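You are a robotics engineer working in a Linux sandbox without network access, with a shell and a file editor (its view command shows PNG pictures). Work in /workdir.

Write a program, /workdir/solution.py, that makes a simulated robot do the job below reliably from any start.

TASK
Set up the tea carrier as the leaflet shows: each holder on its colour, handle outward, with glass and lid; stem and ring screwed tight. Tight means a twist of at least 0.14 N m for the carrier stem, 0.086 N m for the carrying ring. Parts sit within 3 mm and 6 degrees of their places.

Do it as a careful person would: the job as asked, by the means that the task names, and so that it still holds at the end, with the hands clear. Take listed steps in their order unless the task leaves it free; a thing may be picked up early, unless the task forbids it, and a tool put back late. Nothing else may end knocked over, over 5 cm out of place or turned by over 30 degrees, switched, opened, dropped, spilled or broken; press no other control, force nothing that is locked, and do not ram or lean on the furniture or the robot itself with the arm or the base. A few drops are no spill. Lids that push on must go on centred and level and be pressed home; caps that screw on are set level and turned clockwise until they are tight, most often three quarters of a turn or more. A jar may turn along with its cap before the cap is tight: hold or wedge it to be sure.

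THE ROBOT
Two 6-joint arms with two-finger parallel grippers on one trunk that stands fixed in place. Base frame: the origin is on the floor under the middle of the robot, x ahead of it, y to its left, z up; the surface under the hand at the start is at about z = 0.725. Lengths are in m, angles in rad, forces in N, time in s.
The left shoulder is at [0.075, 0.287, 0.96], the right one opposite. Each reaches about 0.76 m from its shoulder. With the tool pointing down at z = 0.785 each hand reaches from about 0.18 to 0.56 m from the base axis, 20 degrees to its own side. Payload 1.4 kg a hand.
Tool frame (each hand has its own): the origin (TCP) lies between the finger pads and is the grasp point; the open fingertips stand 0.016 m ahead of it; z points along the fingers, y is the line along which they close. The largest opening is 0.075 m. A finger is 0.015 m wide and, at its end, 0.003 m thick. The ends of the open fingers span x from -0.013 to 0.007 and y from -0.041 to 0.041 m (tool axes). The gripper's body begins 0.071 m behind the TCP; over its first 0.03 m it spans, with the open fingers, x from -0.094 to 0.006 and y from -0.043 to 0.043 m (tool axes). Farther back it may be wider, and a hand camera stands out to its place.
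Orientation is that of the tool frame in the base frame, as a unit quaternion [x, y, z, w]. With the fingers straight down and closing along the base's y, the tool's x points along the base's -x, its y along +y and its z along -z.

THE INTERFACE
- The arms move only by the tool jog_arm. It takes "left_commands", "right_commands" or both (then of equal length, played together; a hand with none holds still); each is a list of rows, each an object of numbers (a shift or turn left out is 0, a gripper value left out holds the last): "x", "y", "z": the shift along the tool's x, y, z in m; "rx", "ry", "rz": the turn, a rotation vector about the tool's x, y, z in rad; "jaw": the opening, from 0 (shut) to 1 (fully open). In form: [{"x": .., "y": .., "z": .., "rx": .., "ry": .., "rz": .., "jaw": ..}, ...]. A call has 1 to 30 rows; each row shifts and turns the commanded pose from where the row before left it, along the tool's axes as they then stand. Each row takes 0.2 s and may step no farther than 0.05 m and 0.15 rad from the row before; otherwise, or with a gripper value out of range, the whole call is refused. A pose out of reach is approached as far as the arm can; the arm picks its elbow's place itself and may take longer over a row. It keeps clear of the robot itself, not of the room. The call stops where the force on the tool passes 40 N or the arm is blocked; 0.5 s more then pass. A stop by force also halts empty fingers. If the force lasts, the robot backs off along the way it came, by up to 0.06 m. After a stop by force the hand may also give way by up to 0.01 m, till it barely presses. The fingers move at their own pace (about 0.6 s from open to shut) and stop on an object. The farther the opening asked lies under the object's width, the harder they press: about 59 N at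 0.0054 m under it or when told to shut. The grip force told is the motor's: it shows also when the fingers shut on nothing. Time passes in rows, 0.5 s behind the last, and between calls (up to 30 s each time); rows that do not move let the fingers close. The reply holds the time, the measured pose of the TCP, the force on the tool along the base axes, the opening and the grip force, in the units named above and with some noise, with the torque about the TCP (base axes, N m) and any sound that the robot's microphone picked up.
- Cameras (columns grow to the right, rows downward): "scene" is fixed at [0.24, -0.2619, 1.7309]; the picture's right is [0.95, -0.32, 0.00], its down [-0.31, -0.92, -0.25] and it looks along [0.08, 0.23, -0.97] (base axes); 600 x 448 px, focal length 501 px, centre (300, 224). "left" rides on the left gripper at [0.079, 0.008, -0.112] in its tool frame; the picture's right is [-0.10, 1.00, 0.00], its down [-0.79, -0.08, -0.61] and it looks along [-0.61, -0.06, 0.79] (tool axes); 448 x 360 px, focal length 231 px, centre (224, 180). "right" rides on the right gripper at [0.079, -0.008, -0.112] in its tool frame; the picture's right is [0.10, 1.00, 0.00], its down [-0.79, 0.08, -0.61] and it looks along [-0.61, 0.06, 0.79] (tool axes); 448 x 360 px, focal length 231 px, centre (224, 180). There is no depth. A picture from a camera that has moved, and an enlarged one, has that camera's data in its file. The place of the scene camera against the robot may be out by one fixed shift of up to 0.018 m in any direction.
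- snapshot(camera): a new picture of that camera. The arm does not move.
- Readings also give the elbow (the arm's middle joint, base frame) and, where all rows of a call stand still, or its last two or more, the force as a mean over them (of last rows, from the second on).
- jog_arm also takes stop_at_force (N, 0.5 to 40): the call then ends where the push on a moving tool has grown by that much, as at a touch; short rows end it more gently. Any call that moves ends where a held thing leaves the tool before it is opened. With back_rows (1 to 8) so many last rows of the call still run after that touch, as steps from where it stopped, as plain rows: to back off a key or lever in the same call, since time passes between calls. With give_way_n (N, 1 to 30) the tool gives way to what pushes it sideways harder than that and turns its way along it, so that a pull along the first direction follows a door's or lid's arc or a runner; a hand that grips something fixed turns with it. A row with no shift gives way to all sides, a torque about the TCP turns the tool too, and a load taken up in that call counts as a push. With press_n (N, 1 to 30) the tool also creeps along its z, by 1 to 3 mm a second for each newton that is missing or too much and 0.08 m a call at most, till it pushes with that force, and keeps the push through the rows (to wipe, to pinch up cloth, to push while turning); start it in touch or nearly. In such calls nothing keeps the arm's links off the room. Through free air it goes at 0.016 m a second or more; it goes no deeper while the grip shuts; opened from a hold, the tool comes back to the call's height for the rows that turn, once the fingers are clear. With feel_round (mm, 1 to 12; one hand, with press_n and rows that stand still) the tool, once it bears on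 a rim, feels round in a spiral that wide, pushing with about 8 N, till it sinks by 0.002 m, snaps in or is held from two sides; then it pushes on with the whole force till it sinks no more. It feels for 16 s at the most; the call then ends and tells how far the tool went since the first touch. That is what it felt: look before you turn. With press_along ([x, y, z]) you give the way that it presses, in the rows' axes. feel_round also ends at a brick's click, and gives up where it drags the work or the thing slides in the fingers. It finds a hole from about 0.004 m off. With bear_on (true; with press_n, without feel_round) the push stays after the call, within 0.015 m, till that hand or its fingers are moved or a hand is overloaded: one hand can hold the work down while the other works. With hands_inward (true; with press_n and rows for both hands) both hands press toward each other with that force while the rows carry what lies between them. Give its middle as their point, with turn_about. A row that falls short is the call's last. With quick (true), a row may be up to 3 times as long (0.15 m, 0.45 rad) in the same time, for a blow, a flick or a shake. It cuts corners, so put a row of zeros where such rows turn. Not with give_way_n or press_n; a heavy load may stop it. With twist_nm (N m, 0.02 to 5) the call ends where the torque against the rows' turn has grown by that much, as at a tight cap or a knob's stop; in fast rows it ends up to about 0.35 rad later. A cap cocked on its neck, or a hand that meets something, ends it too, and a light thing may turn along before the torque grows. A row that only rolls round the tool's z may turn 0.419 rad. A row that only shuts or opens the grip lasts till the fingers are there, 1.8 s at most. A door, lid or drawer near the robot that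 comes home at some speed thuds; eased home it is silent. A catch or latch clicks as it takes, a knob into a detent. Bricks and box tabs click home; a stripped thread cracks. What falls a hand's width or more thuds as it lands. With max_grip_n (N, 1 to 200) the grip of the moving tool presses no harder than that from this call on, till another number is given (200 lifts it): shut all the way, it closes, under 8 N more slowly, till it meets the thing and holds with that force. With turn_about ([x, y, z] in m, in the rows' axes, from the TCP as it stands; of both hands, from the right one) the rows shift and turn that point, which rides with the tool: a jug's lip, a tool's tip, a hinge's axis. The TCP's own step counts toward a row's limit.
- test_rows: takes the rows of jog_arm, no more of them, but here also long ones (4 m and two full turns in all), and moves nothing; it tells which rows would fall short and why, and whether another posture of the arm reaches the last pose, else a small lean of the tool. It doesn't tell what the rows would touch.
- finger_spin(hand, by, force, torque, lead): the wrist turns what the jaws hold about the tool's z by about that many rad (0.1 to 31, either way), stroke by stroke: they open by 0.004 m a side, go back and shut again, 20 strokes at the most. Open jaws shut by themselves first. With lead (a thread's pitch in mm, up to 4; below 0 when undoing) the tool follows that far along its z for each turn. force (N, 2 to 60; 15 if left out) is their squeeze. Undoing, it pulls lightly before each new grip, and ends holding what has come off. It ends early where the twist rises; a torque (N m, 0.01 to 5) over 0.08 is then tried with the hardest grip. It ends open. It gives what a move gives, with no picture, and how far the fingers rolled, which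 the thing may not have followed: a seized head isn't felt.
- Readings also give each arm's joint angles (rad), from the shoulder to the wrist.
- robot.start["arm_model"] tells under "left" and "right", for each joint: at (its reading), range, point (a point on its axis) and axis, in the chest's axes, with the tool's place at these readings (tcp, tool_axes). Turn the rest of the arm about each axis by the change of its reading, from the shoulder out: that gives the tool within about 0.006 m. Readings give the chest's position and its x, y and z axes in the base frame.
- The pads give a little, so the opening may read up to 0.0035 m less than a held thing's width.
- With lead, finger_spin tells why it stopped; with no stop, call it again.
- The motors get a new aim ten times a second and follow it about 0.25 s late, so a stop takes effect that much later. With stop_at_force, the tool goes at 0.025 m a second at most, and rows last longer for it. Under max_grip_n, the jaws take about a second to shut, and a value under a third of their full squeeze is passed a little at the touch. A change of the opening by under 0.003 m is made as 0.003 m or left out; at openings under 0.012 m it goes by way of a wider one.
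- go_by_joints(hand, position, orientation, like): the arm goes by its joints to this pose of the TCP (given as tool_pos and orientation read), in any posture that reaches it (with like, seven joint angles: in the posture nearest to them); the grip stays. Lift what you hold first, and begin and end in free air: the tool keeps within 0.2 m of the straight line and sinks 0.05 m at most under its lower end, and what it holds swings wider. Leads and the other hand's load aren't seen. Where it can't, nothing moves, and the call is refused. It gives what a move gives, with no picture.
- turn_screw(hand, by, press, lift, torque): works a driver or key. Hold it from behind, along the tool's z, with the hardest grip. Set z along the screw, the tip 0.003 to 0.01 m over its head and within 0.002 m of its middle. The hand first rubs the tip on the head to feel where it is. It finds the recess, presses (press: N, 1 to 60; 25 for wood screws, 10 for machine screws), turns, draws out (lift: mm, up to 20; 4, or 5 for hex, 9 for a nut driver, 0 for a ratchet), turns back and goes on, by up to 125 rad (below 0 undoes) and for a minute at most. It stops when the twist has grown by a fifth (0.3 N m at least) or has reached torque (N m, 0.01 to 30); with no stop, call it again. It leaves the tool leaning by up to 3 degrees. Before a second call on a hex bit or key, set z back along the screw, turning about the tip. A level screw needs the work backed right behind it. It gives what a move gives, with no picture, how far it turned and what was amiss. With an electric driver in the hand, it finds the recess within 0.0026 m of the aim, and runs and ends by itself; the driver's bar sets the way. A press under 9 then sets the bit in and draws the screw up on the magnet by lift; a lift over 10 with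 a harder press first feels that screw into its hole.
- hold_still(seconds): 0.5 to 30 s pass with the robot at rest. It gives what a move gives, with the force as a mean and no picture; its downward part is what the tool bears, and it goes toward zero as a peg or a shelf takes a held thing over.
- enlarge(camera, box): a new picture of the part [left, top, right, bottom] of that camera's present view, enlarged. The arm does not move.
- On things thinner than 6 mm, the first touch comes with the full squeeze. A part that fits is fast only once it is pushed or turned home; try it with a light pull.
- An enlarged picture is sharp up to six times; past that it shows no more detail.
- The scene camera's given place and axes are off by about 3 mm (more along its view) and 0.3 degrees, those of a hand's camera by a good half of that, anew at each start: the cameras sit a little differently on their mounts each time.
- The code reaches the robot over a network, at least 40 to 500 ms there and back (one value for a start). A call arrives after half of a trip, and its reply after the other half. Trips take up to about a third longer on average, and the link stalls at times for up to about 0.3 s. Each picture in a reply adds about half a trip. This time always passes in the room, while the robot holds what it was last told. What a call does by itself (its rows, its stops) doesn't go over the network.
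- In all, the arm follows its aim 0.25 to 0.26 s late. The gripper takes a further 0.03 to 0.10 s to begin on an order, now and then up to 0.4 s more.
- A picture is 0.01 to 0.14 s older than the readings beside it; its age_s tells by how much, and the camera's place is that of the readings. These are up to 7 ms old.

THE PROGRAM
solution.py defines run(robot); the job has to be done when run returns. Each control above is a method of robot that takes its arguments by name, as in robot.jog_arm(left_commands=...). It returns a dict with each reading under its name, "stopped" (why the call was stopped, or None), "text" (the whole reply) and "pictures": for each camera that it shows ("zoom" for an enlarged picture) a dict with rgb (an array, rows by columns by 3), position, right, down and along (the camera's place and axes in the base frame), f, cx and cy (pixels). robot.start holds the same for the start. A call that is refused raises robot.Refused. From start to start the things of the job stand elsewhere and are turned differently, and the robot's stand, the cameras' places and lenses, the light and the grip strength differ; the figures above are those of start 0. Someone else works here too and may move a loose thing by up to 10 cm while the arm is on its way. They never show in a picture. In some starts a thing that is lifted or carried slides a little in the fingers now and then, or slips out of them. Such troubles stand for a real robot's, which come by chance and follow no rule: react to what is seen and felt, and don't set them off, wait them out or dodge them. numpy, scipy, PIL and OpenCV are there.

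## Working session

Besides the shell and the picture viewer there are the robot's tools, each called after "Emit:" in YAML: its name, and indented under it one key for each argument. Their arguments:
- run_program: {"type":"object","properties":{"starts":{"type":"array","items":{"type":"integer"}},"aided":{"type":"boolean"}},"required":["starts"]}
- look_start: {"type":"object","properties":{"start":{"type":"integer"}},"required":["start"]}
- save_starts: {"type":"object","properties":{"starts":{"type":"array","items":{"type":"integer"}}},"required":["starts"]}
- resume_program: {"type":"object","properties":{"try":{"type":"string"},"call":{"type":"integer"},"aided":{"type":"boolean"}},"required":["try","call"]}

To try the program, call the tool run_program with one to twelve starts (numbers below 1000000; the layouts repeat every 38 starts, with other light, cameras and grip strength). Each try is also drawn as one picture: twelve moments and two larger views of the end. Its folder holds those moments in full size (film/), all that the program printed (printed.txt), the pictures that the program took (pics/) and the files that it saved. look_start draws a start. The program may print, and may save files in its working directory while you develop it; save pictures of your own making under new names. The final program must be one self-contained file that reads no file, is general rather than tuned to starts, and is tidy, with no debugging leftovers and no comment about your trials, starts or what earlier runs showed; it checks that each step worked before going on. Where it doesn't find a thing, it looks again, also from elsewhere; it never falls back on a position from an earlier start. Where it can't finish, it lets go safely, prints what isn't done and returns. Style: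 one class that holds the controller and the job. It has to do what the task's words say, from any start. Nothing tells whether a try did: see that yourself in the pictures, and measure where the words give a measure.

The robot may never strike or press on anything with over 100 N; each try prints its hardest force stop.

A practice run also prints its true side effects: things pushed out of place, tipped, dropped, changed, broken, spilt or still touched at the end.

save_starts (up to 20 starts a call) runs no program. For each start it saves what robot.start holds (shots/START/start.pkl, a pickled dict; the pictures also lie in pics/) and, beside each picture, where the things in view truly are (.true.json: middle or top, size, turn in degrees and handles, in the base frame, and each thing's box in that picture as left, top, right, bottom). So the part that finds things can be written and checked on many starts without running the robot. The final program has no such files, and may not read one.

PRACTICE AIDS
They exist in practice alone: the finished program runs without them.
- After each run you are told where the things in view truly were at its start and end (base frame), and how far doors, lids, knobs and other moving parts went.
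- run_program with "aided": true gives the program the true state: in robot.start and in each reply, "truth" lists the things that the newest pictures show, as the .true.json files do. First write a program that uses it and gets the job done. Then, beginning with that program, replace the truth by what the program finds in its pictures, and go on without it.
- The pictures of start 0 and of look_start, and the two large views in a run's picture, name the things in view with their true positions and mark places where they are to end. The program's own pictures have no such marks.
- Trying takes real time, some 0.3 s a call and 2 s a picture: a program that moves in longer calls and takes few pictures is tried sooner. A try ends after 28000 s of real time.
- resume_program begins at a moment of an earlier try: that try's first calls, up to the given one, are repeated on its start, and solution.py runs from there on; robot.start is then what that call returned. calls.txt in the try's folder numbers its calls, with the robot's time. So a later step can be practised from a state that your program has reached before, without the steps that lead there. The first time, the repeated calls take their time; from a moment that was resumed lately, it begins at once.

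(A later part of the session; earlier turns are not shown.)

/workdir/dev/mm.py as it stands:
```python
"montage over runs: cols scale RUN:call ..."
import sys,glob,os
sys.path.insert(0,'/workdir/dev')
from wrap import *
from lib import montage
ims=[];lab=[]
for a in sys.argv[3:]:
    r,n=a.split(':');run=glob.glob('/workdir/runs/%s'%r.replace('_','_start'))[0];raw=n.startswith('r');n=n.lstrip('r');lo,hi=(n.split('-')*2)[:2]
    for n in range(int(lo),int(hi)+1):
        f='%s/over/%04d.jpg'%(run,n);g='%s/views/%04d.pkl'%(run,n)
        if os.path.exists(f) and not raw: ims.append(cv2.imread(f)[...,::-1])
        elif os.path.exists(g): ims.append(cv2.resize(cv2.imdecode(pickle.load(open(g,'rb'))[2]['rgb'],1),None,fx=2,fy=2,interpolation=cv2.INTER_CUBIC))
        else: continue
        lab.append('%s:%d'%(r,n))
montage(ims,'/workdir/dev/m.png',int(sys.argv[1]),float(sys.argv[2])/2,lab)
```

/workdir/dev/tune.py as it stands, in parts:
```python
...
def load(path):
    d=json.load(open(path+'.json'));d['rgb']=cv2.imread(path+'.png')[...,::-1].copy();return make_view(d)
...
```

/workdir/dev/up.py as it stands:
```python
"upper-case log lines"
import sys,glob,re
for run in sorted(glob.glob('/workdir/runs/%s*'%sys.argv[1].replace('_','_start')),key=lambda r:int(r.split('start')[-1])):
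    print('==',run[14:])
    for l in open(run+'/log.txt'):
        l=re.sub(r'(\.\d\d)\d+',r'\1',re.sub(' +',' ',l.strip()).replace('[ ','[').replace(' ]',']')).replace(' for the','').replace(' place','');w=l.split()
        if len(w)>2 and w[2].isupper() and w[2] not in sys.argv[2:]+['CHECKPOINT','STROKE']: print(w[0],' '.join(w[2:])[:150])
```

```bash
cd /workdir && cat src/b_shapes.py src/c_pictures.py
```

```text
# ---------------------------------------------------------------- parts

def lathe(profile, at=(0, 0, 0), axis=UP, lines=(), clear=False):
    """A turned body. The profile is (radius, height) in mm, with the solid on its left."""
    profile = MM * np.array(profile, float)
    step = np.diff(profile, axis=0)
    return Item(profile=profile, normal=unit(np.c_[step[:, 1], -step[:, 0]]), lines=lines, clear=clear,
                pose=shift(MM * np.array(at)) @ aligned(np.array(axis, float)))


def wire(points, radius):
    points = np.array(points, float)
    return [lathe([(radius, 0), (radius, norm(b - a))], a, unit(b - a)) for a, b in zip(points, points[1:])]


COLOURS = ("red", "yellow", "green", "blue", "white")
SOCKETS = spin(2, np.arange(5) * 0.4 * np.pi) @ shift((0.066, 0, 0))
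# The leaflet's order, and how high over the table each part sits in the end (mm).
SEAT_HEIGHTS = {"holder": 4.3, "glass": 8.2, "lid": 80, "stem": 8.2, "bowl": 133.2, "cover": 158.2, "ring": 178.2}
SOCKET = [(29, 3), (29, 4), (29, 12), (26, 12), (26, 4.3), (0, 4.3)]
LOOP = [(15.95 + 2.83 * np.cos(a), 2.83 * np.sin(a)) for a in np.linspace(0, 13 * np.pi / 6, 14)]
SHAPES = {
    "tray": [lathe([(0, 0), (102, 0), (103.9, 12), (100.8, 12), (99, 4), (11.9, 4), (11.9, 8.2), (3, 8.2), (3, 16.6),
                    (1.9, 17.6), (0, 17.6)])] + [lathe(SOCKET, at / MM, lines=(1,)) for at in SOCKETS[:, :3, 3]],
    "holder": [lathe([(0, 0), (22.3, 0), (24, 1.7), (24, 36), (22.2, 36), (22.2, 2), (0, 2)])]
    + wire([(24, 0, 32), (37, 0, 32), (40, 0, 28.5), (39.5, 0, 19.5), (24, 0, 11.3)], 2),
    "glass": [lathe([(0, 0), (19.4, 0), (20.8, 40), (23.5, 58), (23.7, 60.1), (24.1, 64.1), (24.8, 70), (25.4, 78.1),
                     (0, 78.1)], lines=(3, 4, 5, 6), clear=True)],
    "lid": [lathe([(0, 0), (18, 0), (19, 6.2), (27, 6.2), (27, 8.2), (17, 11.2), (6.9, 13.5), (6.9, 25.5), (5.4, 27),
                   (0, 27)])],
    "bowl": [lathe([(0, 0), (24, 0), (28, 4), (28, 20.1), (28, 25), (28, 30), (24.9, 30), (24.9, 4), (7.5, 4),
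                    (7.5, 23.1), (4.4, 23.1), (4.4, 0)], lines=(3, 4))],
    "cover": [lathe([(0, 0), (23, 0), (24, 5), (29, 5), (29, 8), (10, 8), (10, 20), (4.5, 20), (4.5, 0)])],
    "stem": [lathe([(0, 0), (10.9, 0), (10.9, 11.4), (10.9, 31.6), (8, 36), (5.4, 36), (5.4, 112), (14, 112),
                    (14, 125), (3.95, 125), (3.95, 166.6), (3, 168), (3, 179), (2, 180), (0, 180)])],
    "block": [lathe([(11.5, 0), (28, 0), (28, 36), (11.5, 36), (11.5, 0)])],
    "ring": [lathe([(3.2, 8), (3.2, 1), (4.2, 0), (11, 0), (11, 12.8), (5.8, 17.8), (0, 17.8)], lines=(2,)),
             lathe(LOOP, (0, 0, 33), (0, 1, 0))],
}

PAINTS = {"red": ((0, 0.62), (0, 9)), "yellow": ((0.75, 0.97), (0, 0.76)), "green": ((1.15, 99), (0, 0.9)),
          "blue": ((0.9, 99), (1.2, 9)), "white": ((0.94, 1.08), (0.92, 1.08)), "copper": ((0.55, 0.83), (0.6, 0.92)),
          "clear": ((0.92, 1.7), (0.8, 1.05))}
# How a part shows from above: its circles (radius, height; mm) and where it has which paint.
LOOKS = {
    "bowl": Item(circles=[(28, 30), (24.9, 30), (7.5, 23), (4.4, 23)], coat=(26, 30, "white")),
    "holder": Item(circles=[(24, 36), (22.2, 36)], coat=(14, 36, None)),
    "cover": Item(circles=[(29, 8), (10, 20), (4.5, 20)], coat=(19, 8, "copper")),
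    "lid": Item(circles=[(27, 8), (27, 8), (6.9, 23)], coat=(19, 8, "white")),
    "stem": Item(circles=[(11.5, 36), (9.8, 31)], coat=(5, 36, "yellow")),
    "glass": Item(circles=[(25.4, 78), (24.8, 70), (24.1, 64), (23.6, 59), (19, 0)], coat=(10, 0, "clear")),
    "ring": Item(circles=[(18.9, 8), (13.1, 8)], coat=(16, 8, "yellow")),
}
# How well a part's outline must lie on the edges of a close picture, and of several views if it has fallen.
LEAST_SUPPORT = {"tray": 0.28, "holder": 0.25, "glass": 0.2, "lid": 0.3, "stem": 0.28, "bowl": 0.28, "cover": 0.28, "ring": 0.2}
LEAST_FALLEN = {"holder": 0.46, "glass": 0.35, "lid": 0.5, "stem": 0.42, "bowl": 0.48, "cover": 0.48, "ring": 0.48}
# How a part may rest on the table, from under the middle of its circles: turned, leaning in its block, or lying.
TURNS = spin(2, np.arange(0, 360, 6) * DEGREE)
LEANS = np.array([spin(0, a) @ spin(1, b) for a, b in product(np.linspace(-5, 5, 5) * DEGREE, repeat=2)])
LYING = shift(6.3 * MM * UP) @ spin(1, 102.6 * DEGREE) @ spin(2, np.pi / 2) @ shift(-0.033 * UP)
ATTITUDES = {
    "holder": TURNS,
    "stem": shift(0.04 * UP) @ LEANS @ shift(-0.035 * UP),
    "ring": TURNS[::2] @ LYING,
}


def leaning(leans, step):
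    """Attitudes at these leans toward all sides, about step degrees apart."""
    return np.array([spin(2, yaw) @ spin(1, lean) @ spin(2, -yaw) for lean in DEGREE * np.array(leans)
                     for yaw in np.linspace(0, 2 * np.pi, int(360 / step * np.sin(lean)) + 1, endpoint=False)])


# The attitudes in which a part is sought after a fall. Long ones that lie on their side take finer steps.
TUMBLED = leaning((0, 12, 25, 40, 56, 74, 90, 105), 14)
FALLS = {
    "glass": np.r_[TUMBLED, leaning([85.6], 5)],
    "stem": np.r_[TUMBLED[:7], leaning((80, 88.4), 2.5)],
    "ring": np.r_[(TUMBLED[:7, None] @ TURNS[::4] @ LYING).reshape(-1, 4, 4), TURNS[:30:2]],
}


def outline(body, eye, spacing):
    """Points and tangents of a turned body's corners and contours, seen from eye."""
    eye = moved(inv(body.pose), eye)
    reach, toward = norm(eye[:2]), bearing(eye)
    profile, normal = body.profile, body.normal
    points, tangents = [np.zeros((0, 3))], [np.zeros((0, 3))]
    for i, (r, z) in enumerate(profile[1:-1]):
        angle = np.linspace(0, 2 * np.pi, int(np.clip(2 * np.pi * r / spacing, 12, 120)), endpoint=False)
        facing = np.outer(reach * np.cos(angle - toward) - r, normal[i:i + 2, 0]) + normal[i:i + 2, 1] * (eye[2] - z) > 0
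        marked = normal[i] @ normal[i + 1] < 0.6 or i + 1 in body.lines
        angle = angle[(facing[:, 0] != facing[:, 1]) | (marked & (facing[:, 0] | (body.clear and i + 1 in body.lines)))]
        points.append(r * heading(angle) + z * UP)
        tangents.append(heading(angle + np.pi / 2))
    for start, end, (out, up) in zip(profile, profile[1:], normal):
        cosine = (start[0] - up * (eye[2] - start[1]) / max(out, 0.3)) / max(reach, 1e-6)
        if out > 0.3 and norm(end - start) > 2.5 * MM and abs(cosine) < 1:
            count = int(np.ceil(norm(end - start) / spacing))
            r, z = (start + np.outer((np.arange(count) + 0.5) / count, end - start)).T
            for angle in (toward + np.arccos(cosine), toward - np.arccos(cosine)):
                points.append(np.outer(r, heading(angle)) + np.outer(z, UP))
                tangents.append(np.tile(out * UP - up * heading(angle), (count, 1)))
    return moved(body.pose, np.vstack(points)), np.vstack(tangents) @ body.pose[:3, :3].T


def hidden_by(body, points, eye):
    """Which of the points the turned body hides from eye."""
    start = moved(inv(body.pose), points)[:, None]
    way = unit(moved(inv(body.pose), eye) - start)
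    (r0, z0), (dr, dz) = body.profile[:-1].T, np.diff(body.profile, axis=0).T
    rise = np.where(abs(way[..., 2]) < 1e-4, 1e-4, way[..., 2])
    first, onward = (z0 - start[..., 2]) / rise, np.where(abs(dz) < 1e-7, 1e-7, dz) / rise
    base, drift = start[..., :2] + first[..., None] * way[..., :2], onward[..., None] * way[..., :2]
    a, b, c = (drift ** 2).sum(-1) - dr ** 2, (base * drift).sum(-1) - r0 * dr, (base ** 2).sum(-1) - r0 ** 2
    square = b * b - a * c
    share = (np.multiply.outer([-1, 1], np.sqrt(np.maximum(square, 0))) - b) / np.where(a == 0, 1e-18, a)
    return ((square > 0) & (share >= 0) & (share <= 1) & (first + share * onward > 0.6 * MM)).any((0, 2))


def may_hide(body, points, eye):
    """Whether the body comes near the line from any of the points to eye."""
    low, high = body.profile.min(0), body.profile.max(0)
    middle = moved(body.pose, UP * (low[1] + high[1]) / 2) - eye
    return norm(np.cross(unit(points - eye), middle), axis=1).min() < np.hypot(high[0], (high[1] - low[1]) / 2) + 0.01


# ---------------------------------------------------------------- pictures

def camera_pose(picture):
    pose = shift(picture["position"])
    pose[:3, :3] = Rotation.from_matrix(np.c_[picture["right"], picture["down"], picture["along"]]).as_matrix()
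    return pose


def project(view, points):
    local = moved(inv(view.pose), points)
    return local[..., :2] / np.maximum(local[..., 2:], 0.01) * view.f + view.centre


def sample(image, pixels):
    pixels = np.clip(pixels, -1e4, 1e4).astype(np.float32)
    values = cv2.remap(image, np.atleast_2d(pixels[..., 0]), np.atleast_2d(pixels[..., 1]), cv2.INTER_LINEAR)
    return values.reshape(pixels.shape[:-1] + image.shape[2:])


def edge_directions(tone, faint):
    """Doubled direction of the edges as two channels, of length 1 where they are well over faint."""
    dx, dy = (cv2.Scharr(tone, -1, 1 - k, k, scale=1 / 32) for k in (0, 1))
    xx, yy, xy = (np.einsum("ijk,ijk->ij", a, b) for a, b in ((dx, dx), (dy, dy), (dx, dy)))
    return np.dstack([xx - yy, 2 * xy]) / (xx + yy + faint ** 2)[..., None]


def doubled(normals):
    return np.stack([normals[..., 0] ** 2 - normals[..., 1] ** 2, 2 * normals[..., 0] * normals[..., 1]], -1)


def edges_in_view(view, kind, pose, screens, framed=True):
    """Edge points and tangents, in its own frame, that the view should show of a part at this pose."""
    eye = moved(inv(pose), view.pose[:3, 3])
    spacing = max(1.2 * MM, 3 * norm(eye) / view.f)
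    points, tangents = (np.vstack(part) for part in zip(*[outline(body, eye, spacing) for body in SHAPES[kind]]))
    placed = moved(pose, points)
    shown = (sample(view.free, project(view, placed)) > 0) | (not framed)
    for bodies, where, seen_from in ((SHAPES[kind], points, eye), (screens, placed, view.pose[:3, 3])):
        for body in bodies:
            if shown.any() and not body.clear:
                shown[shown] = ~hidden_by(body, where[shown], seen_from)
    return Item(points=points[shown], tangents=tangents[shown])


def pixels_of(view, edges, pose):
    """Pixels and normals of a part's edges."""
    pixels = project(view, moved(pose, edges.points))
    along = project(view, moved(pose, edges.points + 0.1 * MM * edges.tangents)) - pixels
    return pixels, unit(along)[:, ::-1] * [-1, 1]


def agreement(view, pixels, normals):
    """How well an outline lies on the picture's edges. A short one counts for less."""
    return (sample(view.edges, pixels) * doubled(normals)).sum() / (len(pixels) + 12) if len(pixels) else 0.0


def offset_scores(view, pixels, normals, reach):
    """How well an outline lies on edges, for each shift by up to reach pixels."""
    low, high = np.round(pixels.min(0)).astype(int), np.round(pixels.max(0)).astype(int)
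    stencil = np.zeros((*(high - low + 1)[::-1], 2), np.float32)
    np.add.at(stencil, tuple((np.round(pixels).astype(int) - low).T[::-1]), doubled(normals) / len(pixels))
    field = cv2.warpAffine(view.edges, np.c_[np.eye(2), reach - low], (high - low + 2 * reach + 1).tolist(), flags=cv2.INTER_NEAREST)
    return cv2.matchTemplate(field, stencil, cv2.TM_CCORR)


def best_offset(view, pixels, normals, spread):
    """The shift in the picture that lays an outline on edges best, and how well it does."""
    reach = int(np.clip(3 * spread, 2, 60))
    score = offset_scores(view, pixels, normals, reach)
    offsets = np.dstack(np.meshgrid(*[np.arange(-reach, reach + 1)] * 2))
    best = np.argmax(score - 0.015 * (offsets ** 2).sum(-1) / spread ** 2)
    return offsets.reshape(-1, 2)[best], score.flat[best]


def nearest_edges(view, pixels, normals, spread):
    """Offset along the normals to the likeliest picture edge, and that edge's weight."""
    steps = np.arange(-np.ceil(2 * spread) - 1, np.ceil(2 * spread) + 1.1, 0.5)
    line = pixels[:, None] + steps[:, None] * normals[:, None]
    rows = [sample(view.tone, line + side * normals[:, None, ::-1] * [-1, 1]) for side in (-1.2, 0, 1.2)]
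    mean = sum(rows) / 3
    across = norm(mean[:, 2:] - mean[:, :-2], axis=2)
    before, peak, after, steps = across[:, :-2], across[:, 1:-1], across[:, 2:], steps[2:-2]
    strength = np.maximum(peak - 0.6 * norm(rows[2] - rows[0], axis=2)[:, 2:-2], 0)
    weight = np.where((peak >= before) & (peak > after), strength / (strength + 0.025), 0)
    best = np.arange(len(pixels)), (weight * np.exp(-0.5 * (steps / spread) ** 2)).argmax(1)
    offset = steps + 0.25 * (before - after) / np.minimum(before - 2 * peak + after, -1e-9)
    return np.clip(offset[best], -3 * spread, 3 * spread), weight[best]


def level_grid(low, high, cell, height):
    x, y = np.meshgrid(np.arange(low[0], high[0], cell), np.arange(low[1], high[1], cell))
    return np.dstack([x, y, np.full(x.shape, TABLE + height)])


def tray_by_colour(view):
    """The tray's rough pose, from the triangle of its red, green and blue sockets."""
    cell = 3 * MM
    grid = level_grid((0.05, -0.5), (0.75, 0.5), cell, 8 * MM)
    pixels = project(view, grid)
    tone = sample(view.tone, pixels) * sample(view.free, pixels)[..., None]
    purity = (tone - np.maximum(np.roll(tone, 1, 2), np.roll(tone, 2, 2))) / (tone + 0.1)
    purity = cv2.blur(np.clip(purity / np.float32([0.35, 0.22, 0.25]), 0, 1), (15, 15))
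    best = Item(score=0.45, pose=None)
    for yaw in np.arange(0, 360, 3) * DEGREE:
        steps = np.round((spin(2, yaw) @ SOCKETS[[0, 2, 3]])[:, 1::-1, 3] / cell).astype(int)
        seen = np.array([np.roll(purity[..., k], -step, (0, 1)) for k, step in enumerate(steps)])
        score = (seen.min(0) + seen.mean(0)) / 2 * (seen.min(0) > 0.4)
        if score.max() > best.score:
            best = Item(score=score.max(), pose=shift(grid.reshape(-1, 3)[score.argmax()] - 8 * MM * UP) @ spin(2, yaw))
    return best.pose


def from_above(views, low, high, height):
    """Mean tone and edge directions of the views, laid on a level plane in cells of 1 mm."""
    size = np.ceil((np.array(high) - low) / MM).astype(int)
    total = np.zeros((size[1], size[0], 6), np.float32)
    coarse = level_grid(low, high, 0.01, height)
    for view in views:
        rows, columns = np.nonzero(sample(view.free, project(view, coarse)))
        if len(rows):
            first, last = np.maximum([columns.min() - 1, rows.min() - 1], 0) * 10, np.minimum(np.array([columns.max() + 1, rows.max() + 1]) * 10, size)
            plane = inv(view.pose) @ shift(np.r_[low + first * MM, TABLE + height])
            lens = np.array([[view.f, 0, view.centre[0]], [0, view.f, view.centre[1]], [0, 0, 1]])
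            warp = lens @ (plane[:3, [0, 1, 3]] * [MM, MM, 1])
            tone, free = (cv2.warpPerspective(image, warp, (last - first).tolist(), flags=cv2.INTER_LINEAR | cv2.WARP_INVERSE_MAP)
                          for image in (view.tone, view.free))
            layers = np.dstack([tone, edge_directions(tone, 0.008), np.ones_like(free)])
            total[first[1]:last[1], first[0]:last[0]] += layers * free[..., None]
    return total[..., :3] / (total[..., 5:] + 1e-6), total[..., 3:5] / np.maximum(total[..., 5:], 1)


def circle_kernel(radius):
    offsets = np.dstack(np.meshgrid(*[np.arange(-int(radius) - 2, int(radius) + 3)] * 2))
    band = np.maximum(1 - abs(norm(offsets, axis=2) - radius), 0)
    return band / band.sum(), doubled(unit(offsets))


def circle_score(edges, radius):
    """How well the edges round each cell follow a circle of that radius (in cells)."""
    band, directions = circle_kernel(radius)
    return sum(cv2.filter2D(edges[..., k], -1, band * directions[..., k]) for k in (0, 1))


def painted(tone, paint):
    """How well each cell's colour lies within the paint's ranges of green to red and of blue to green."""
    ratios = (tone[..., 1:] + 0.01) / (tone[..., :2] + 0.01)
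    low, high = np.array(PAINTS[paint], np.float32).T
    return np.clip(1 + np.minimum(ratios - low, high - ratios).min(-1) / 0.05, 0, 1) * (tone.max(-1) > 0.05)


def leaflet_foot(tone, low, tray):
    """Pose of the middle of the leaflet's lower edge: the start of a wide white sheet beyond the tray."""
    white, best = painted(tone, "white"), Item(score=60, pose=None)
    for yaw in np.arange(-30, 31) * DEGREE:
        frame = shift(tray) @ spin(2, yaw)
        grid = moved(frame, level_grid((0.1, -0.5), (0.55, 0.5), 2 * MM, -TABLE))
        strip = sample(white, (grid[..., :2] - low) / MM)
        step = np.roll(cv2.blur(strip, (9, 1)), -6, 1) - np.roll(cv2.blur(strip, (5, 1)), 3, 1)
        score = cv2.blur(step, (1, 211), borderType=cv2.BORDER_CONSTANT) * 211
        if score.max() > best.score:
            best = Item(score=score.max(), pose=shift(grid.reshape(-1, 3)[score.argmax()]) @ spin(2, yaw))
    return best.pose


def peaks(score, count, apart):
    """Columns and rows of the highest peaks."""
    score, found = score.copy(), []
    for _ in range(count):
        found.append(cv2.minMaxLoc(score)[3])
        cv2.circle(score, found[-1], apart, -9, -1)
    return found


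def halved(view):
    """The view at half its size, in which outlines need to fit only roughly."""
    edges, free, paint = (cv2.resize(image, None, fx=0.5, fy=0.5, interpolation=cv2.INTER_AREA) for image in (view.edges, view.free, view.paint))
    return Item(pose=view.pose, f=view.f / 2, centre=view.centre / 2 - 0.25, free=free, paint=paint,
                edges=edges / (norm(edges, axis=2, keepdims=True) + 0.2))


def paint_at(views, points):
    return np.mean([sample(view.paint, project(view, points)) for view in views], 0)


def scan(views, kind, attitudes, around, reach, taken):
    """For each attitude of a part, the place within reach of around where it fits the views best.

    The part has to rest on the table or be close to one of the solids that are taken."""
    corners = surface_points(SOLIDS[kind])
    centred, attitudes = shift(-corners[:, 2].mean() * UP), shift(-attitudes[:, :3, 3]) @ attitudes
    steps = np.arange(-reach, reach, max(2 * MM, reach / 15))
    grid = around + np.stack(np.meshgrid(steps, steps, steps, indexing="ij")[::-1], -1).reshape(len(steps), -1, 3)
    pixels, room = [project(view, grid) for view in views], distance_to(taken, grid)
    propped, weight = room < norm(moved(centred, corners), axis=1).max(), (room > 0) * (1 + paint_at(views, grid))
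    for attitude in attitudes @ centred:
        lowest = grid[:, 0, 2] + moved(attitude, corners)[:, 2].min() - TABLE
        middle = around + UP * steps[abs(lowest).argmin()] * (reach > 0.02)
        pose, total = shift(middle) @ attitude, np.zeros(room.shape)
        for view, places in zip(views, pixels):
            offsets = places - project(view, middle)
            most = int(min(abs(offsets).max(), 200)) + 2
            scores = offset_scores(view, *pixels_of(view, edges_in_view(view, kind, pose, (), False), pose), most)
            total += sample(cv2.dilate(scores, np.ones((3, 3))), offsets + most)
        total *= weight * (lowest[:, None] > -7 * MM) * (propped | (lowest[:, None] < 5 * MM))
        middle = grid.reshape(-1, 3)[total.argmax()]
        yield Item(score=total.max(), middle=middle, pose=shift(middle) @ attitude)


def fallen_poses(views, kind, point, taken):
    """The likeliest poses, where its paint shows, of a part that has come to rest anyhow near a point on the table."""
    def best(fits):
        return max(fits, key=lambda fit: fit.score)

    def refined(fit, step, reach):
        turns = product((0, -step, step), repeat=3) if step else [(0, 0, 0)]
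        return best(scan(views, kind, np.array([nudged(fit.pose, np.r_[0, 0, 0, turn]) for turn in turns]), fit.middle, reach, taken))

    tiles = point + np.array(list(product((-0.09, 0, 0.09), (-0.09, 0, 0.09), [0.05])))
    cube, small = np.array(list(product(np.linspace(-0.045, 0.045, 10), repeat=3))), [halved(view) for view in views]
    rough = [scan(small, kind, FALLS.get(kind, TUMBLED), tile, 0.046, taken) for tile in tiles if paint_at(small, tile + cube).max() > 0.3]
    fits = sorted((refined(best(fits), 0, 0.014) for fits in zip(*rough)), key=lambda fit: -fit.score)[:4]
    for step in (6 * DEGREE, 3 * DEGREE, 2 * DEGREE):
        fits = [refined(fit, step, 0.006) for fit in fits]
    return [fit.pose for fit in fits if paint_at(views, fit.middle[None])[0] > 0.3]
```

```bash
cd /workdir && for s in 19 17 16 1; do python dev/up.py 028_$s JUDGED | cut -c1-130 | tail -32; done
```

```text
667 PLAN lid blue left 17.94 drag 54.99
682 SOUGHT lid blue True 0.85 [784.6 256.2 725.] [0. 0. 0.]
682 PLAN lid blue left 17.83 drag 54.99
697 SOUGHT lid blue True 0.86 [784.5 256.5 725.] [0. 0. 0.]
697 PLAN lid blue left 17.82 drag 54.99
712 SOUGHT lid blue True 0.86 [783.4 256.7 725.] [0. 0. 0.]
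712 PLAN lid blue left 17.77 drag 54.99
727 SOUGHT lid blue True 0.81 [784.3 256.7 725.] [0. 0. 0.]
727 PLAN lid blue left 17.82 drag 54.99
742 SOUGHT lid blue True 0.85 [783.2 255.9 725.] [0. 0. 0.]
742 PLAN lid blue left 17.72 drag 54.99
757 SOUGHT lid blue True 0.86 [783.1 257. 725.] [0. 0. 0.]
757 PLAN lid blue left 17.79 drag 54.99
772 SOUGHT lid blue True 0.85 [783. 256.1 725.] [0. 0. 0.]
772 PLAN lid blue left 17.71 drag 54.99
787 SOUGHT lid blue True 0.86 [782.9 257.2 725.] [0. 0. 0.]
787 PLAN lid blue left 17.79 drag 54.99
803 SOUGHT lid blue True 0.86 [781.8 257.2 725.] [0. 0. 0.]
803 PLAN lid blue left 17.73 drag 54.99
818 SOUGHT lid blue True 0.84 [782.2 255.4 725.] [0. 0. 0.]
818 PLAN lid blue left 17.64 drag 54.99
834 SOUGHT lid blue True 0.85 [781.1 256.5 725.] [0. 0. 0.]
834 PLAN lid blue left 17.71 drag 54.99
850 SOUGHT lid blue True 0.85 [781. 256.4 725.] [0. 0. 0.]
850 PLAN lid blue left 17.69 drag 54.99
866 SOUGHT lid blue True 0.86 [781.9 256.3 725.] [0. 0. 0.]
866 PLAN lid blue left 17.69 drag 54.99
881 SOUGHT lid blue True 0.84 [780.9 256.3 725.] [0. 0. 0.]
881 PLAN lid blue left 17.68 drag 54.99
896 SOUGHT lid blue True 0.84 [779.8 256.2 725.] [0. 0. 0.]
896 PLAN lid blue left 17.68 drag 54.99
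903 STOPPED Traceback (most recent call last):
127 FALLEN holder red [389.1 158.4 754.6] [27.7 91.6 59.9] 0.68 0.72
127 FALLEN holder red [424.7 172.4 751.5] [113.7 3. -100.3] 0.78 0.72
127 FALLEN holder red [424.5 173.5 752.3] [113.7 6.3 -102.1] 0.79 0.72
127 FALLEN holder red [353.5 -55.7 729.3] [0. 0. 179.1] 0.0 0.72
127 SOUGHT holder red True 0.72 [424.6 172.3 751.1] [115.6 15.2 -109.4]
127 PLAN holder red left inf relay 172.71
127 MISHAP no hand can bring the holder red to its
136 FALLEN holder red [388.9 159.2 754.6] [27.7 91.6 59.9] 0.79 0.0
136 FALLEN holder red [423.3 173.7 752.1] [118. 44.8 -122.4] 0.76 0.71
136 FALLEN holder red [424.5 173.3 749.7] [108.6 -3.9 -97.7] 0.77 0.71
136 FALLEN holder red [423.4 172.4 751.7] [117. 32.5 -118.5] 0.78 0.71
136 FALLEN holder red [353.5 -55.7 729.3] [0. 0. 179.1] 0.0 0.71
136 SOUGHT holder red True 0.71 [388.9 159.2 754.6] [27.7 91.6 59.9]
136 PLAN holder red left inf relay 124.53
136 MISHAP no hand can bring the holder red to its
144 FALLEN holder red [424.6 172.2 751.9] [112.2 4.1 -103.7] 0.77 0.0
144 FALLEN holder red [390. 158.4 754.6] [27.7 91.6 59.9] 0.78 0.69
144 FALLEN holder red [423.6 172.4 754.] [111.9 3.6 -102.3] 0.78 0.7
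144 FALLEN holder red [387.2 157.3 760.8] [-10.2 100.1 24.] 0.43 0.7
144 FALLEN holder red [353.5 -55.7 729.3] [0. 0. 179.1] 0.0 0.7
144 SOUGHT holder red True 0.7 [390. 158.4 754.6] [27.7 91.6 59.9]
144 PLAN holder red left inf relay 124.53
144 MISHAP no hand can bring the holder red to its
153 FALLEN holder red [391.3 158.1 754.5] [24.2 92.4 59.9] 0.78 0.0
153 FALLEN holder red [423.7 173.4 754.] [112.5 3.9 -103.4] 0.76 0.7
153 FALLEN holder red [423.6 172.7 752.8] [112.3 7.8 -105.5] 0.78 0.7
153 FALLEN holder red [423.5 173.8 753.2] [112.3 3.1 -100.6] 0.78 0.7
153 FALLEN holder red [353.5 -55.7 729.3] [0. 0. 179.1] 0.0 0.7
153 SOUGHT holder red True 0.7 [423.6 172.7 752.8] [112.3 7.8 -105.5]
153 PLAN holder red left inf relay 165.47
153 MISHAP no hand can bring the holder red to its
153 UPRIGHT holder red False [423.6 172.7 752.8] [112.3 7.8 -105.5]
== 028_start16
96 SOUGHT stem True 0.65 [459.9 -307.9 730.] [0. 0. 0.]
96 SOUGHT ring True 0.74 [539.3 -332.8 738.5] [44.2 115.2 92.3]
96 SPILL glass yellow -1.54 [300. -190. 751.] [18.5 50.8 -74.5]
121 FALLEN glass yellow [325.8 -219. 744.1] [75. 40.2 -4.3] 0.52 0.0
121 FALLEN glass yellow [325.8 -218.9 745.2] [73.4 43.6 -8.4] 0.52 0.44
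121 FALLEN glass yellow [286.6 -275.9 738.8] [-42.6 58.7 -8.] 0.23 0.44
121 FALLEN glass yellow [392.4 -219.9 739.7] [33.9 -75.6 -3.3] 0.23 0.44
121 FALLEN glass yellow [330.3 -102.9 733.3] [-0.1 0. -106.8] 0.11 0.44
121 SOUGHT glass yellow True 0.44 [325.8 -218.9 745.2] [73.4 43.6 -8.4]
121 PLAN glass yellow right 21.42 relay 6.24
140 PLAN glass yellow right 6.66 relay 45.49
157 UPRIGHT glass yellow True [247.3 -150. 725.] [-0. -0. -40.]
157 SPILL glass red -2.52 [480. -160. 751.1] [17.2 -47.2 18.7]
182 FALLEN glass red [449.7 -174.2 745.4] [36.2 -77.6 0.] 0.54 0.0
182 FALLEN glass red [449.9 -174. 745.7] [41.9 -75.2 -6.6] 0.52 0.46
182 FALLEN glass red [450.8 -174.1 745.2] [41.2 -76.1 -5.4] 0.52 0.46
182 FALLEN glass red [535.6 -127. 736.4] [-1.9 52.9 -4.8] 0.3 0.46
182 FALLEN glass red [285. -40.6 733.3] [-0.1 -0. -178.8] 0.03 0.46
182 SOUGHT glass red True 0.46 [449.7 -174.2 745.4] [36.2 -77.6 0.]
182 PLAN glass red right 19.39 relay 6.65
201 PLAN glass red right 5.74 relay 50.83
219 UPRIGHT glass red True [329.3 -270.9 725.] [-0. 0. 40.]
667 PLAN lid blue left 17.94 drag 54.99
682 SOUGHT lid blue True 0.85 [784.6 256.2 725.] [0. 0. 0.]
682 PLAN lid blue left 17.83 drag 54.99
697 SOUGHT lid blue True 0.86 [784.5 256.5 725.] [0. 0. 0.]
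697 PLAN lid blue left 17.82 drag 54.99
712 SOUGHT lid blue True 0.86 [783.4 256.7 725.] [0. 0. 0.]
712 PLAN lid blue left 17.77 drag 54.99
727 SOUGHT lid blue True 0.81 [784.3 256.7 725.] [0. 0. 0.]
727 PLAN lid blue left 17.82 drag 54.99
742 SOUGHT lid blue True 0.85 [783.2 255.9 725.] [0. 0. 0.]
742 PLAN lid blue left 17.72 drag 54.99
757 SOUGHT lid blue True 0.86 [783.1 257. 725.] [0. 0. 0.]
757 PLAN lid blue left 17.79 drag 54.99
772 SOUGHT lid blue True 0.85 [783. 256.1 725.] [0. 0. 0.]
772 PLAN lid blue left 17.71 drag 54.99
787 SOUGHT lid blue True 0.86 [782.9 257.2 725.] [0. 0. 0.]
787 PLAN lid blue left 17.79 drag 54.99
803 SOUGHT lid blue True 0.86 [781.8 257.2 725.] [0. 0. 0.]
803 PLAN lid blue left 17.73 drag 54.99
818 SOUGHT lid blue True 0.84 [782.2 255.4 725.] [0. 0. 0.]
818 PLAN lid blue left 17.64 drag 54.99
834 SOUGHT lid blue True 0.85 [781.1 256.5 725.] [0. 0. 0.]
834 PLAN lid blue left 17.71 drag 54.99
850 SOUGHT lid blue True 0.85 [781. 256.4 725.] [0. 0. 0.]
850 PLAN lid blue left 17.69 drag 54.99
866 SOUGHT lid blue True 0.86 [781.9 256.3 725.] [0. 0. 0.]
866 PLAN lid blue left 17.69 drag 54.99
881 SOUGHT lid blue True 0.84 [780.9 256.3 725.] [0. 0. 0.]
881 PLAN lid blue left 17.68 drag 54.99
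896 SOUGHT lid blue True 0.84 [779.8 256.2 725.] [0. 0. 0.]
896 PLAN lid blue left 17.68 drag 54.99
903 STOPPED Traceback (most recent call last):
```

```bash
cd /workdir && awk '$1>=665 && $1<=698' runs/028_start19/log.txt | cut -c1-200; python dev/mm.py 4 0.7 028_19:r668-682
```

```text
667 t1418 lid for the blue place (205, 160) 0.76603144 0.8643281896909079
667 t1418 SOUGHT lid for the blue place True 0.86 [785.8 257.  725. ] [0. 0. 0.]
667 t1418 PLAN lid for the blue place left 17.942545126921672 drag 54.99999999999999
669 t1434 follow 669 [164, 163, 0, 165, 81] 0.1s lid:0.71 [-1.5 -0.4 -0.2]
671 t1437   miss [-0.3  -0.66  0.28 -0.17 -0.19  0.08]
672 t1438   sink 0.0 [ 2.45 -0.76  4.33  0.11 -0.52 -0.09] [0.0, 0.7, 0.7]
682 t1458 lid for the blue place (203, 159) 0.7372391 0.8475746335392985
682 t1458 SOUGHT lid for the blue place True 0.85 [784.6 256.2 725. ] [0. 0. 0.]
682 t1458 PLAN lid for the blue place left 17.832219113101612 drag 54.99999999999999
684 t1474 follow 684 [164, 164, 127, 0, 153] 0.1s lid:0.71 [-0.1  0.9  0. ]
686 t1476   miss [-0.63  0.62 -0.88 -0.45 -0.09  0.24]
687 t1478   sink 0.0 [ 1.36 -0.74  4.03  0.31 -0.76 -0.3 ] [-1.0, 0.6, 0.2]
697 t1497 lid for the blue place (204, 160) 0.7485883 0.8560323305470995
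697 t1497 SOUGHT lid for the blue place True 0.86 [784.5 256.5 725. ] [0. 0. 0.]
697 t1497 PLAN lid for the blue place left 17.827441327869042 drag 54.99999999999999
```

View /workdir/dev/m.png

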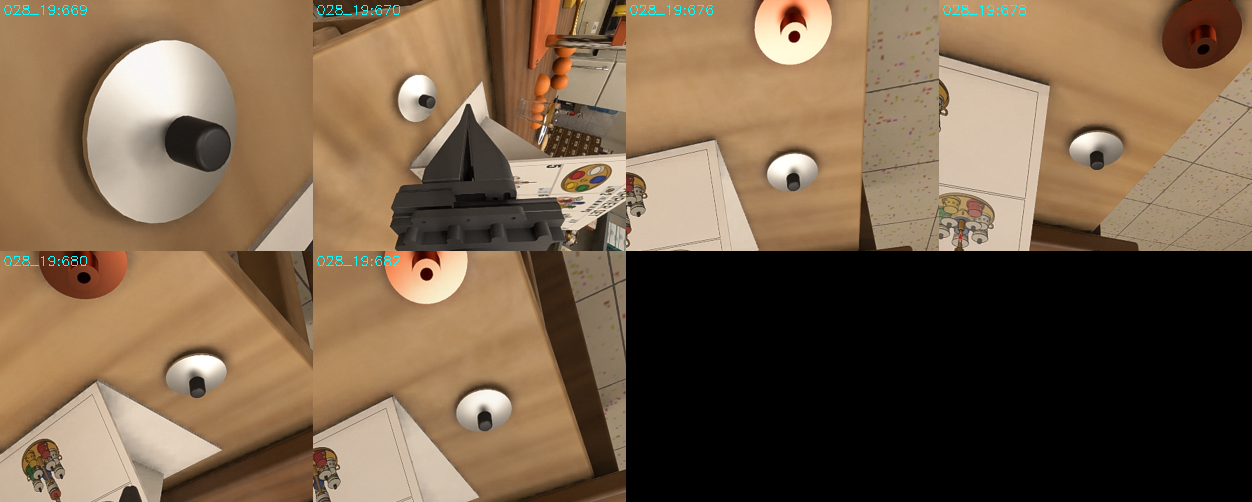

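```bash
cd /workdir && cat dev/wrap.py; cat src/a_geometry.py; python dev/up.py 028_19 JUDGED | grep -n "lid blue" | head -8; ls shots | tr '\n' ' '
```

```text
"""Development wrapper: logs, overlays, checkpoints."""
import sys,pickle,time,os,traceback
sys.path[:0]=['/workdir']
import tea
from tea import *
np.set_printoptions(precision=2,suppress=True,linewidth=200)
class Counter:
    def __init__(s,robot,n=0): s.robot=robot;s.n=n;s.start=robot.start;s.Refused=robot.Refused
    def __getattr__(s,name):
        f=getattr(s.robot,name)
        def call(**k):
            r=f(**k);s.n+=1;return r
        return call
def overlay(J,view,things,k=2):
    im=cv2.resize(view.rgb,None,fx=k,fy=k,interpolation=cv2.INTER_CUBIC)
    for th in things:
        tr=J.trace(view,th)
        if len(tr.points):
            for u in (project(view,moved(J.pose(th),tr.points))+.5)*k-.5:
                cv2.circle(im,tuple((u*16).round().astype(int)),12,(0,255,255) if th.support else (255,0,255),-1,cv2.LINE_AA,4)
    return im
def brief(T): return '%s %s'%(np.round((T[:3,3])*1000,1),np.round(np.degrees(Rotation.from_matrix(T[:3,:3]).as_rotvec()),1))
tea.brief=brief
class Small(pickle.Pickler):
    def reducer_override(s,o):
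        if type(o) is Item and hasattr(o,'hover'): return Item,(),{'axis':o.axis}
        return NotImplemented
def dump(o,f):
    with open(f,'wb') as h: Small(h).dump(o)
class Dev(TeaCarrierJob):
    depth=0;n=0;keep=True
    def say(s,*a):
        with open('log.txt','a') as f: print('%d t%.0f'%(s.robot.n,s.reply['t']),*a,file=f)
    def make_view(s,arm,picture):
        v=super().make_view(arm,picture);v.rgb=np.asarray(picture['rgb']);v.picture={k:x for k,x in picture.items()};v.call=s.robot.n
        if s.keep:
            os.makedirs('views',exist_ok=True);pic=dict(v.picture);pic['rgb']=cv2.imencode('.png',v.rgb)[1]
            d=s.frozen();d['covariance']=d['covariance'].astype(np.float32)
            dump((d,arm.name,pic),'views/%04d.pkl'%v.call)
        return v
    def frozen(s):
        d={k:v for k,v in s.__dict__.items() if k not in('robot','views','match')};d['reply']={k:v for k,v in s.reply.items() if k not in('pictures','truth','arm_model')};return d
    def match(s,view,things,*a,**k):
        if s.depth: return super().match(view,things,*a,**k)
        pre=[s.pose(t,view.arm.camera) for t in things];s.depth=1
        try: seen=super().match(view,things,*a,**k)
        finally: s.depth=0
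        s.say('match',view.call,' '.join('%s:%.2f %s'%(t.kind,t.support,np.round(view.pose[:3,:3]@(s.pose(t,view.arm.camera)-p)[:3,3]*1000,1)) for t,p in zip(things,pre)))
        if s.keep:
            os.makedirs('over',exist_ok=True);im=overlay(s,view,things);cv2.imwrite('over/%04d.jpg'%view.call,im[...,::-1],[1,85])
        return seen
    def follow(s,view,things,frame,spread,*aa):
        pre=[s.pose(t,view.arm.camera) for t in things];s.depth=1;log=[];m=s.match
        def spy(*a,**k):
            s.depth+=1;r=m(*a,**k);s.depth-=1
            if s.depth==1: log.append(round(sum(t.support*len(t.points) for t in r)))
            return r
        s.match=spy;t0=time.process_time()
        try: seen=super().follow(view,things,frame,spread,*aa)
        finally: s.depth=0;del s.match
        s.say('follow',view.call,log,'%.1fs'%(time.process_time()-t0),' '.join('%s:%.2f %s'%(t.kind,t.support,np.round(view.pose[:3,:3]@(s.pose(t,view.arm.camera)-p)[:3,3]*1000,1)) for t,p in zip(things,pre) if t.support or len(things)==1))
        if s.keep:
            view.drawn=getattr(view,'drawn',[])+list(things)
            os.makedirs('over',exist_ok=True);im=overlay(s,view,view.drawn);cv2.imwrite('over/%04d.jpg'%view.call,im[...,::-1],[1,85])
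        return seen
    def checkpoint(s,name):
        d=s.frozen();d['calls']=s.robot.n;dump(d,'cp_%s.pkl'%name);s.say('CHECKPOINT',name)
    @classmethod
    def thaw(cls,d,robot=None):
        if isinstance(d,str):
            f=d;d=pickle.load(open(d,'rb'))
            if isinstance(d,tuple): d=d[0];d['calls']=int(f[-8:-4])
        J=cls.__new__(cls);J.__dict__.update(d);J.covariance=J.covariance.astype(float);J.random=np.random.default_rng(0)
        J.robot=Counter(robot,d['calls']) if robot else Item(n=0)
        if robot and 'left_tool_pos' in robot.start: J.note(robot.start)
        if not robot: J.keep=False;J.say=lambda *a:print(*a)
        for t in J.things:
            t.tries=getattr(t,"tries",0)
            if not hasattr(t,'paint'): t.paint=t.kind in LOOKS and (LOOKS[t.kind].coat[2] or t.colour);t.grip=LYING_RING if t.kind=='ring' else GRIPS.get(t.kind)
            elif t.grip is not None: t.grip=LYING_RING if t.grip.axis!=2 else GRIPS[t.kind]
        return J
def load_view(path,cls=Dev):
    d,name,pic=pickle.load(open(path,'rb'));J=cls.thaw(d);pic['rgb']=cv2.imdecode(pic['rgb'],1)
    return J,J.make_view([a for a in J.arms if a.name==name][0],pic)

"""Sets up the tea carrier as its leaflet shows, with the hand cameras as the only eyes.

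One Kalman filter estimates the errors of both arms together with the pose of every part. Each
picture corrects it by matching the parts' outlines. Poses are 4 x 4 matrices, lengths are in m.
"""
from itertools import product
from types import SimpleNamespace as Item

import traceback #DEV
import cv2
import numpy as np
from numpy.linalg import inv, norm
from scipy.linalg import block_diag
from scipy.spatial import Delaunay
from scipy.spatial.transform import Rotation

TABLE = 0.725
UP = np.array([0.0, 0.0, 1.0])
MM, DEGREE = 0.001, np.pi / 180


# ---------------------------------------------------------------- poses

def unit(vector):
    return vector / np.maximum(norm(vector, axis=-1, keepdims=True), 1e-12)


def wrap(angle):
    return (angle + np.pi) % (2 * np.pi) - np.pi


def heading(angle):
    return np.stack([np.cos(angle), np.sin(angle), 0 * angle], -1)


def bearing(vector):
    return np.arctan2(vector[..., 1], vector[..., 0])


def shift(position):
    position = np.asarray(position, float)
    pose = np.zeros(position.shape[:-1] + (4, 4)) + np.eye(4)
    pose[..., :3, 3] = position
    return pose


def spin(axis, angle):
    """Turn about the x, y or z axis (0, 1, 2)."""
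    pose = np.zeros(np.shape(angle) + (4, 4)) + np.eye(4)
    i, j = (axis + 1) % 3, (axis + 2) % 3
    pose[..., i, i] = pose[..., j, j] = np.cos(angle)
    pose[..., j, i], pose[..., i, j] = np.sin(angle), -np.sin(angle)
    return pose


def nudged(pose, change):
    """The pose shifted by change[:3] and turned about its own origin by change[3:]."""
    pose = pose.copy()
    pose[:3, 3] += change[:3]
    pose[:3, :3] = cv2.Rodrigues(np.array(change[3:], float))[0] @ pose[:3, :3]
    return pose


def change_between(start, end):
    return np.r_[end[:3, 3] - start[:3, 3], Rotation.from_matrix(end[:3, :3] @ start[:3, :3].T).as_rotvec()]


def aligned(axis):
    """The least turn that takes z to the axis."""
    side = np.cross(UP, axis)
    return nudged(np.eye(4), np.r_[0, 0, 0, unit(side) * np.arctan2(norm(side), axis[2])])


def moved(pose, points):
    return points @ np.swapaxes(pose[..., :3, :3], -1, -2) + (pose[..., None, :3, 3] if pose.ndim > 2 else pose[:3, 3])


def pointing(yaw, tilt):
    """Tool with its fingers down, tilted toward the heading yaw. The pads stay upright."""
    return spin(2, yaw) @ spin(1, np.pi - tilt)


# ---------------------------------------------------------------- arm

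SHOULDERS = {"left": (0.06, 0.3, 0.96), "right": (0.06, -0.3, 0.96)}
JOINT_AXES = [2, 1, 1, 1, 0, 2]
JOINT_OFFSETS = shift([(0, 0, 0), (0.02, 0, 0), (0, 0, 0.264), (0.245, 0, 0.06), (0, 0, -0.074), (0, 0, 0)])
WRIST_TO_TOOL = shift((-0.044, 0, -0.1663)) @ pointing(0, 0)
JOINT_LOW = np.array([-2.0, -1.536, -1.2, -3.106, -1.536, -2.059])
JOINT_HIGH = np.array([2.0, 2.059, 1.483, -0.035, 1.536, 2.059])
LINK_WEIGHTS = np.array([0.0, 14.0, 10.0, 4.5, 4.0, 7.0])


def links(joints):
    """Poses of the six links and the tool, from the shoulder."""
    chain = [np.eye(4)]
    for k, axis in enumerate(JOINT_AXES):
        chain.append(chain[-1] @ JOINT_OFFSETS[k] @ spin(axis, joints[..., k]))
    return np.stack(chain[1:] + [chain[-1] @ WRIST_TO_TOOL], -3)


def joints_for(tool):
    """Joint angles for tool poses. Beyond reach the elbow comes out straight."""
    wrist = tool @ inv(WRIST_TO_TOOL)
    swing = bearing(wrist[..., :3, 3])
    wrist = spin(2, -swing) @ wrist
    pitch = np.arctan2(wrist[..., 0, 2], wrist[..., 2, 2])
    out = wrist[..., 0, 3] - 0.02 + 0.074 * np.sin(pitch)
    up = wrist[..., 2, 3] + 0.074 * np.cos(pitch)
    upper, fore = 0.264, np.hypot(0.245, 0.06)
    bend = np.arccos(np.clip((out ** 2 + up ** 2 - upper ** 2 - fore ** 2) / (2 * upper * fore), -1, 1))
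    shoulder = np.arctan2(out, up) - np.arctan2(fore * np.sin(bend), upper + fore * np.cos(bend))
    elbow = bend - np.arctan2(0.245, 0.06)
    return np.stack([swing, shoulder, elbow, pitch - shoulder - elbow, -np.arcsin(np.clip(wrist[..., 1, 2], -1, 1)),
                     np.arctan2(wrist[..., 1, 0], wrist[..., 1, 1])], -1)


def joint_twists(chain):
    axes = chain[range(6), :3, JOINT_AXES]
    return np.c_[np.cross(chain[:6, :3, 3], axes), axes].T


def gravity_torques(joints):
    chain = links(joints)
    middles = (chain[:6, :3, 3] + chain[1:, :3, 3]) / 2
    loads = np.c_[np.tile(-UP, (6, 1)), np.cross(middles, -UP)] * LINK_WEIGHTS[:, None]
    return np.triu(joint_twists(chain).T @ loads.T).sum(1)


def gripper_hulls(opening):
    """Corners of both fingers and of the gripper's body, in the tool frame."""
    side = MM * np.array([(7, 3, 16), (-13, 3, 16), (7, 20, -60), (-40, 12, -25), (-60, 17, -45), (-94, 12, -60)])
    finger = np.vstack([side * [1, 0, 1], side]) + [0, opening / 2, 0]
    half = max(0.045, opening / 2 + 0.021)
    return [finger, finger * [1, -1, 1], np.array(list(product((-0.094, 0.008), (-half, half), (-0.1, -0.06))))]


22:507 PLAN lid blue left 17.84 drag 54.99
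23:527 SOUGHT lid blue True 0.84 [789.2 259.4 725.] [0. 0. 0.]
24:527 PLAN lid blue left 18.01 drag 54.99
25:543 SOUGHT lid blue True 0.84 [789.4 258. 725.] [0. 0. 0.]
26:543 PLAN lid blue left 18.19 drag 54.99
27:558 SOUGHT lid blue True 0.82 [788.2 257.4 725.] [0. 0. 0.]
28:558 PLAN lid blue left 18.18 drag 54.99
29:575 SOUGHT lid blue True 0.84 [788. 257.8 725.] [0. 0. 0.]
0 1 10 11 12 13 14 15 16 17 18 19 2 3 4 5 6 7 8 9 
```

```bash
cd /workdir && grep -n "lid for the blue" runs/028_start19/log.txt | head -5; cat > dev/t31.py <<'E'
import json,glob,sys
import numpy as np
for s in range(20):
    things={}
    for f in glob.glob('/workdir/shots/%d/**/*.true.json'%s,recursive=True):
        d=json.load(open(f))
        for t in (d if isinstance(d,list) else d.get('things',d)):
            things[t['name']]=t
    out=[]
    for n,t in things.items():
        p=t.get('middle') or t.get('top')
        r=min(np.hypot(p[0]-.06,p[1]-.3),np.hypot(p[0]-.06,p[1]+.3))
        out.append((round(r,3),n[:14],np.round(p[:2],3).tolist()))
    out.sort(reverse=True);print(s,len(out),out[:3])
E
python dev/t31.py
```

```text
36:86 t162 lid for the blue place (690, 861) 0.6422963 0.7394965703887578
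37:86 t162 lid for the blue place (677, 861) 0.5295832 0.5578642025972024
38:86 t162 lid for the blue place (567, 323) 0.51751715 0.641227288497258
412:507 t984 PLAN lid for the blue place left 17.84518385326187 drag 54.99999999999999
418:527 t1042 lid for the blue place (192, 183) 0.71785086 0.8441481232643128Traceback (most recent call last):
  File "/workdir/dev/t31.py", line 12, in <module>
    r=min(np.hypot(p[0]-.06,p[1]-.3),np.hypot(p[0]-.06,p[1]+.3))
                   ~^^^
TypeError: 'NoneType' object is not subscriptable
```

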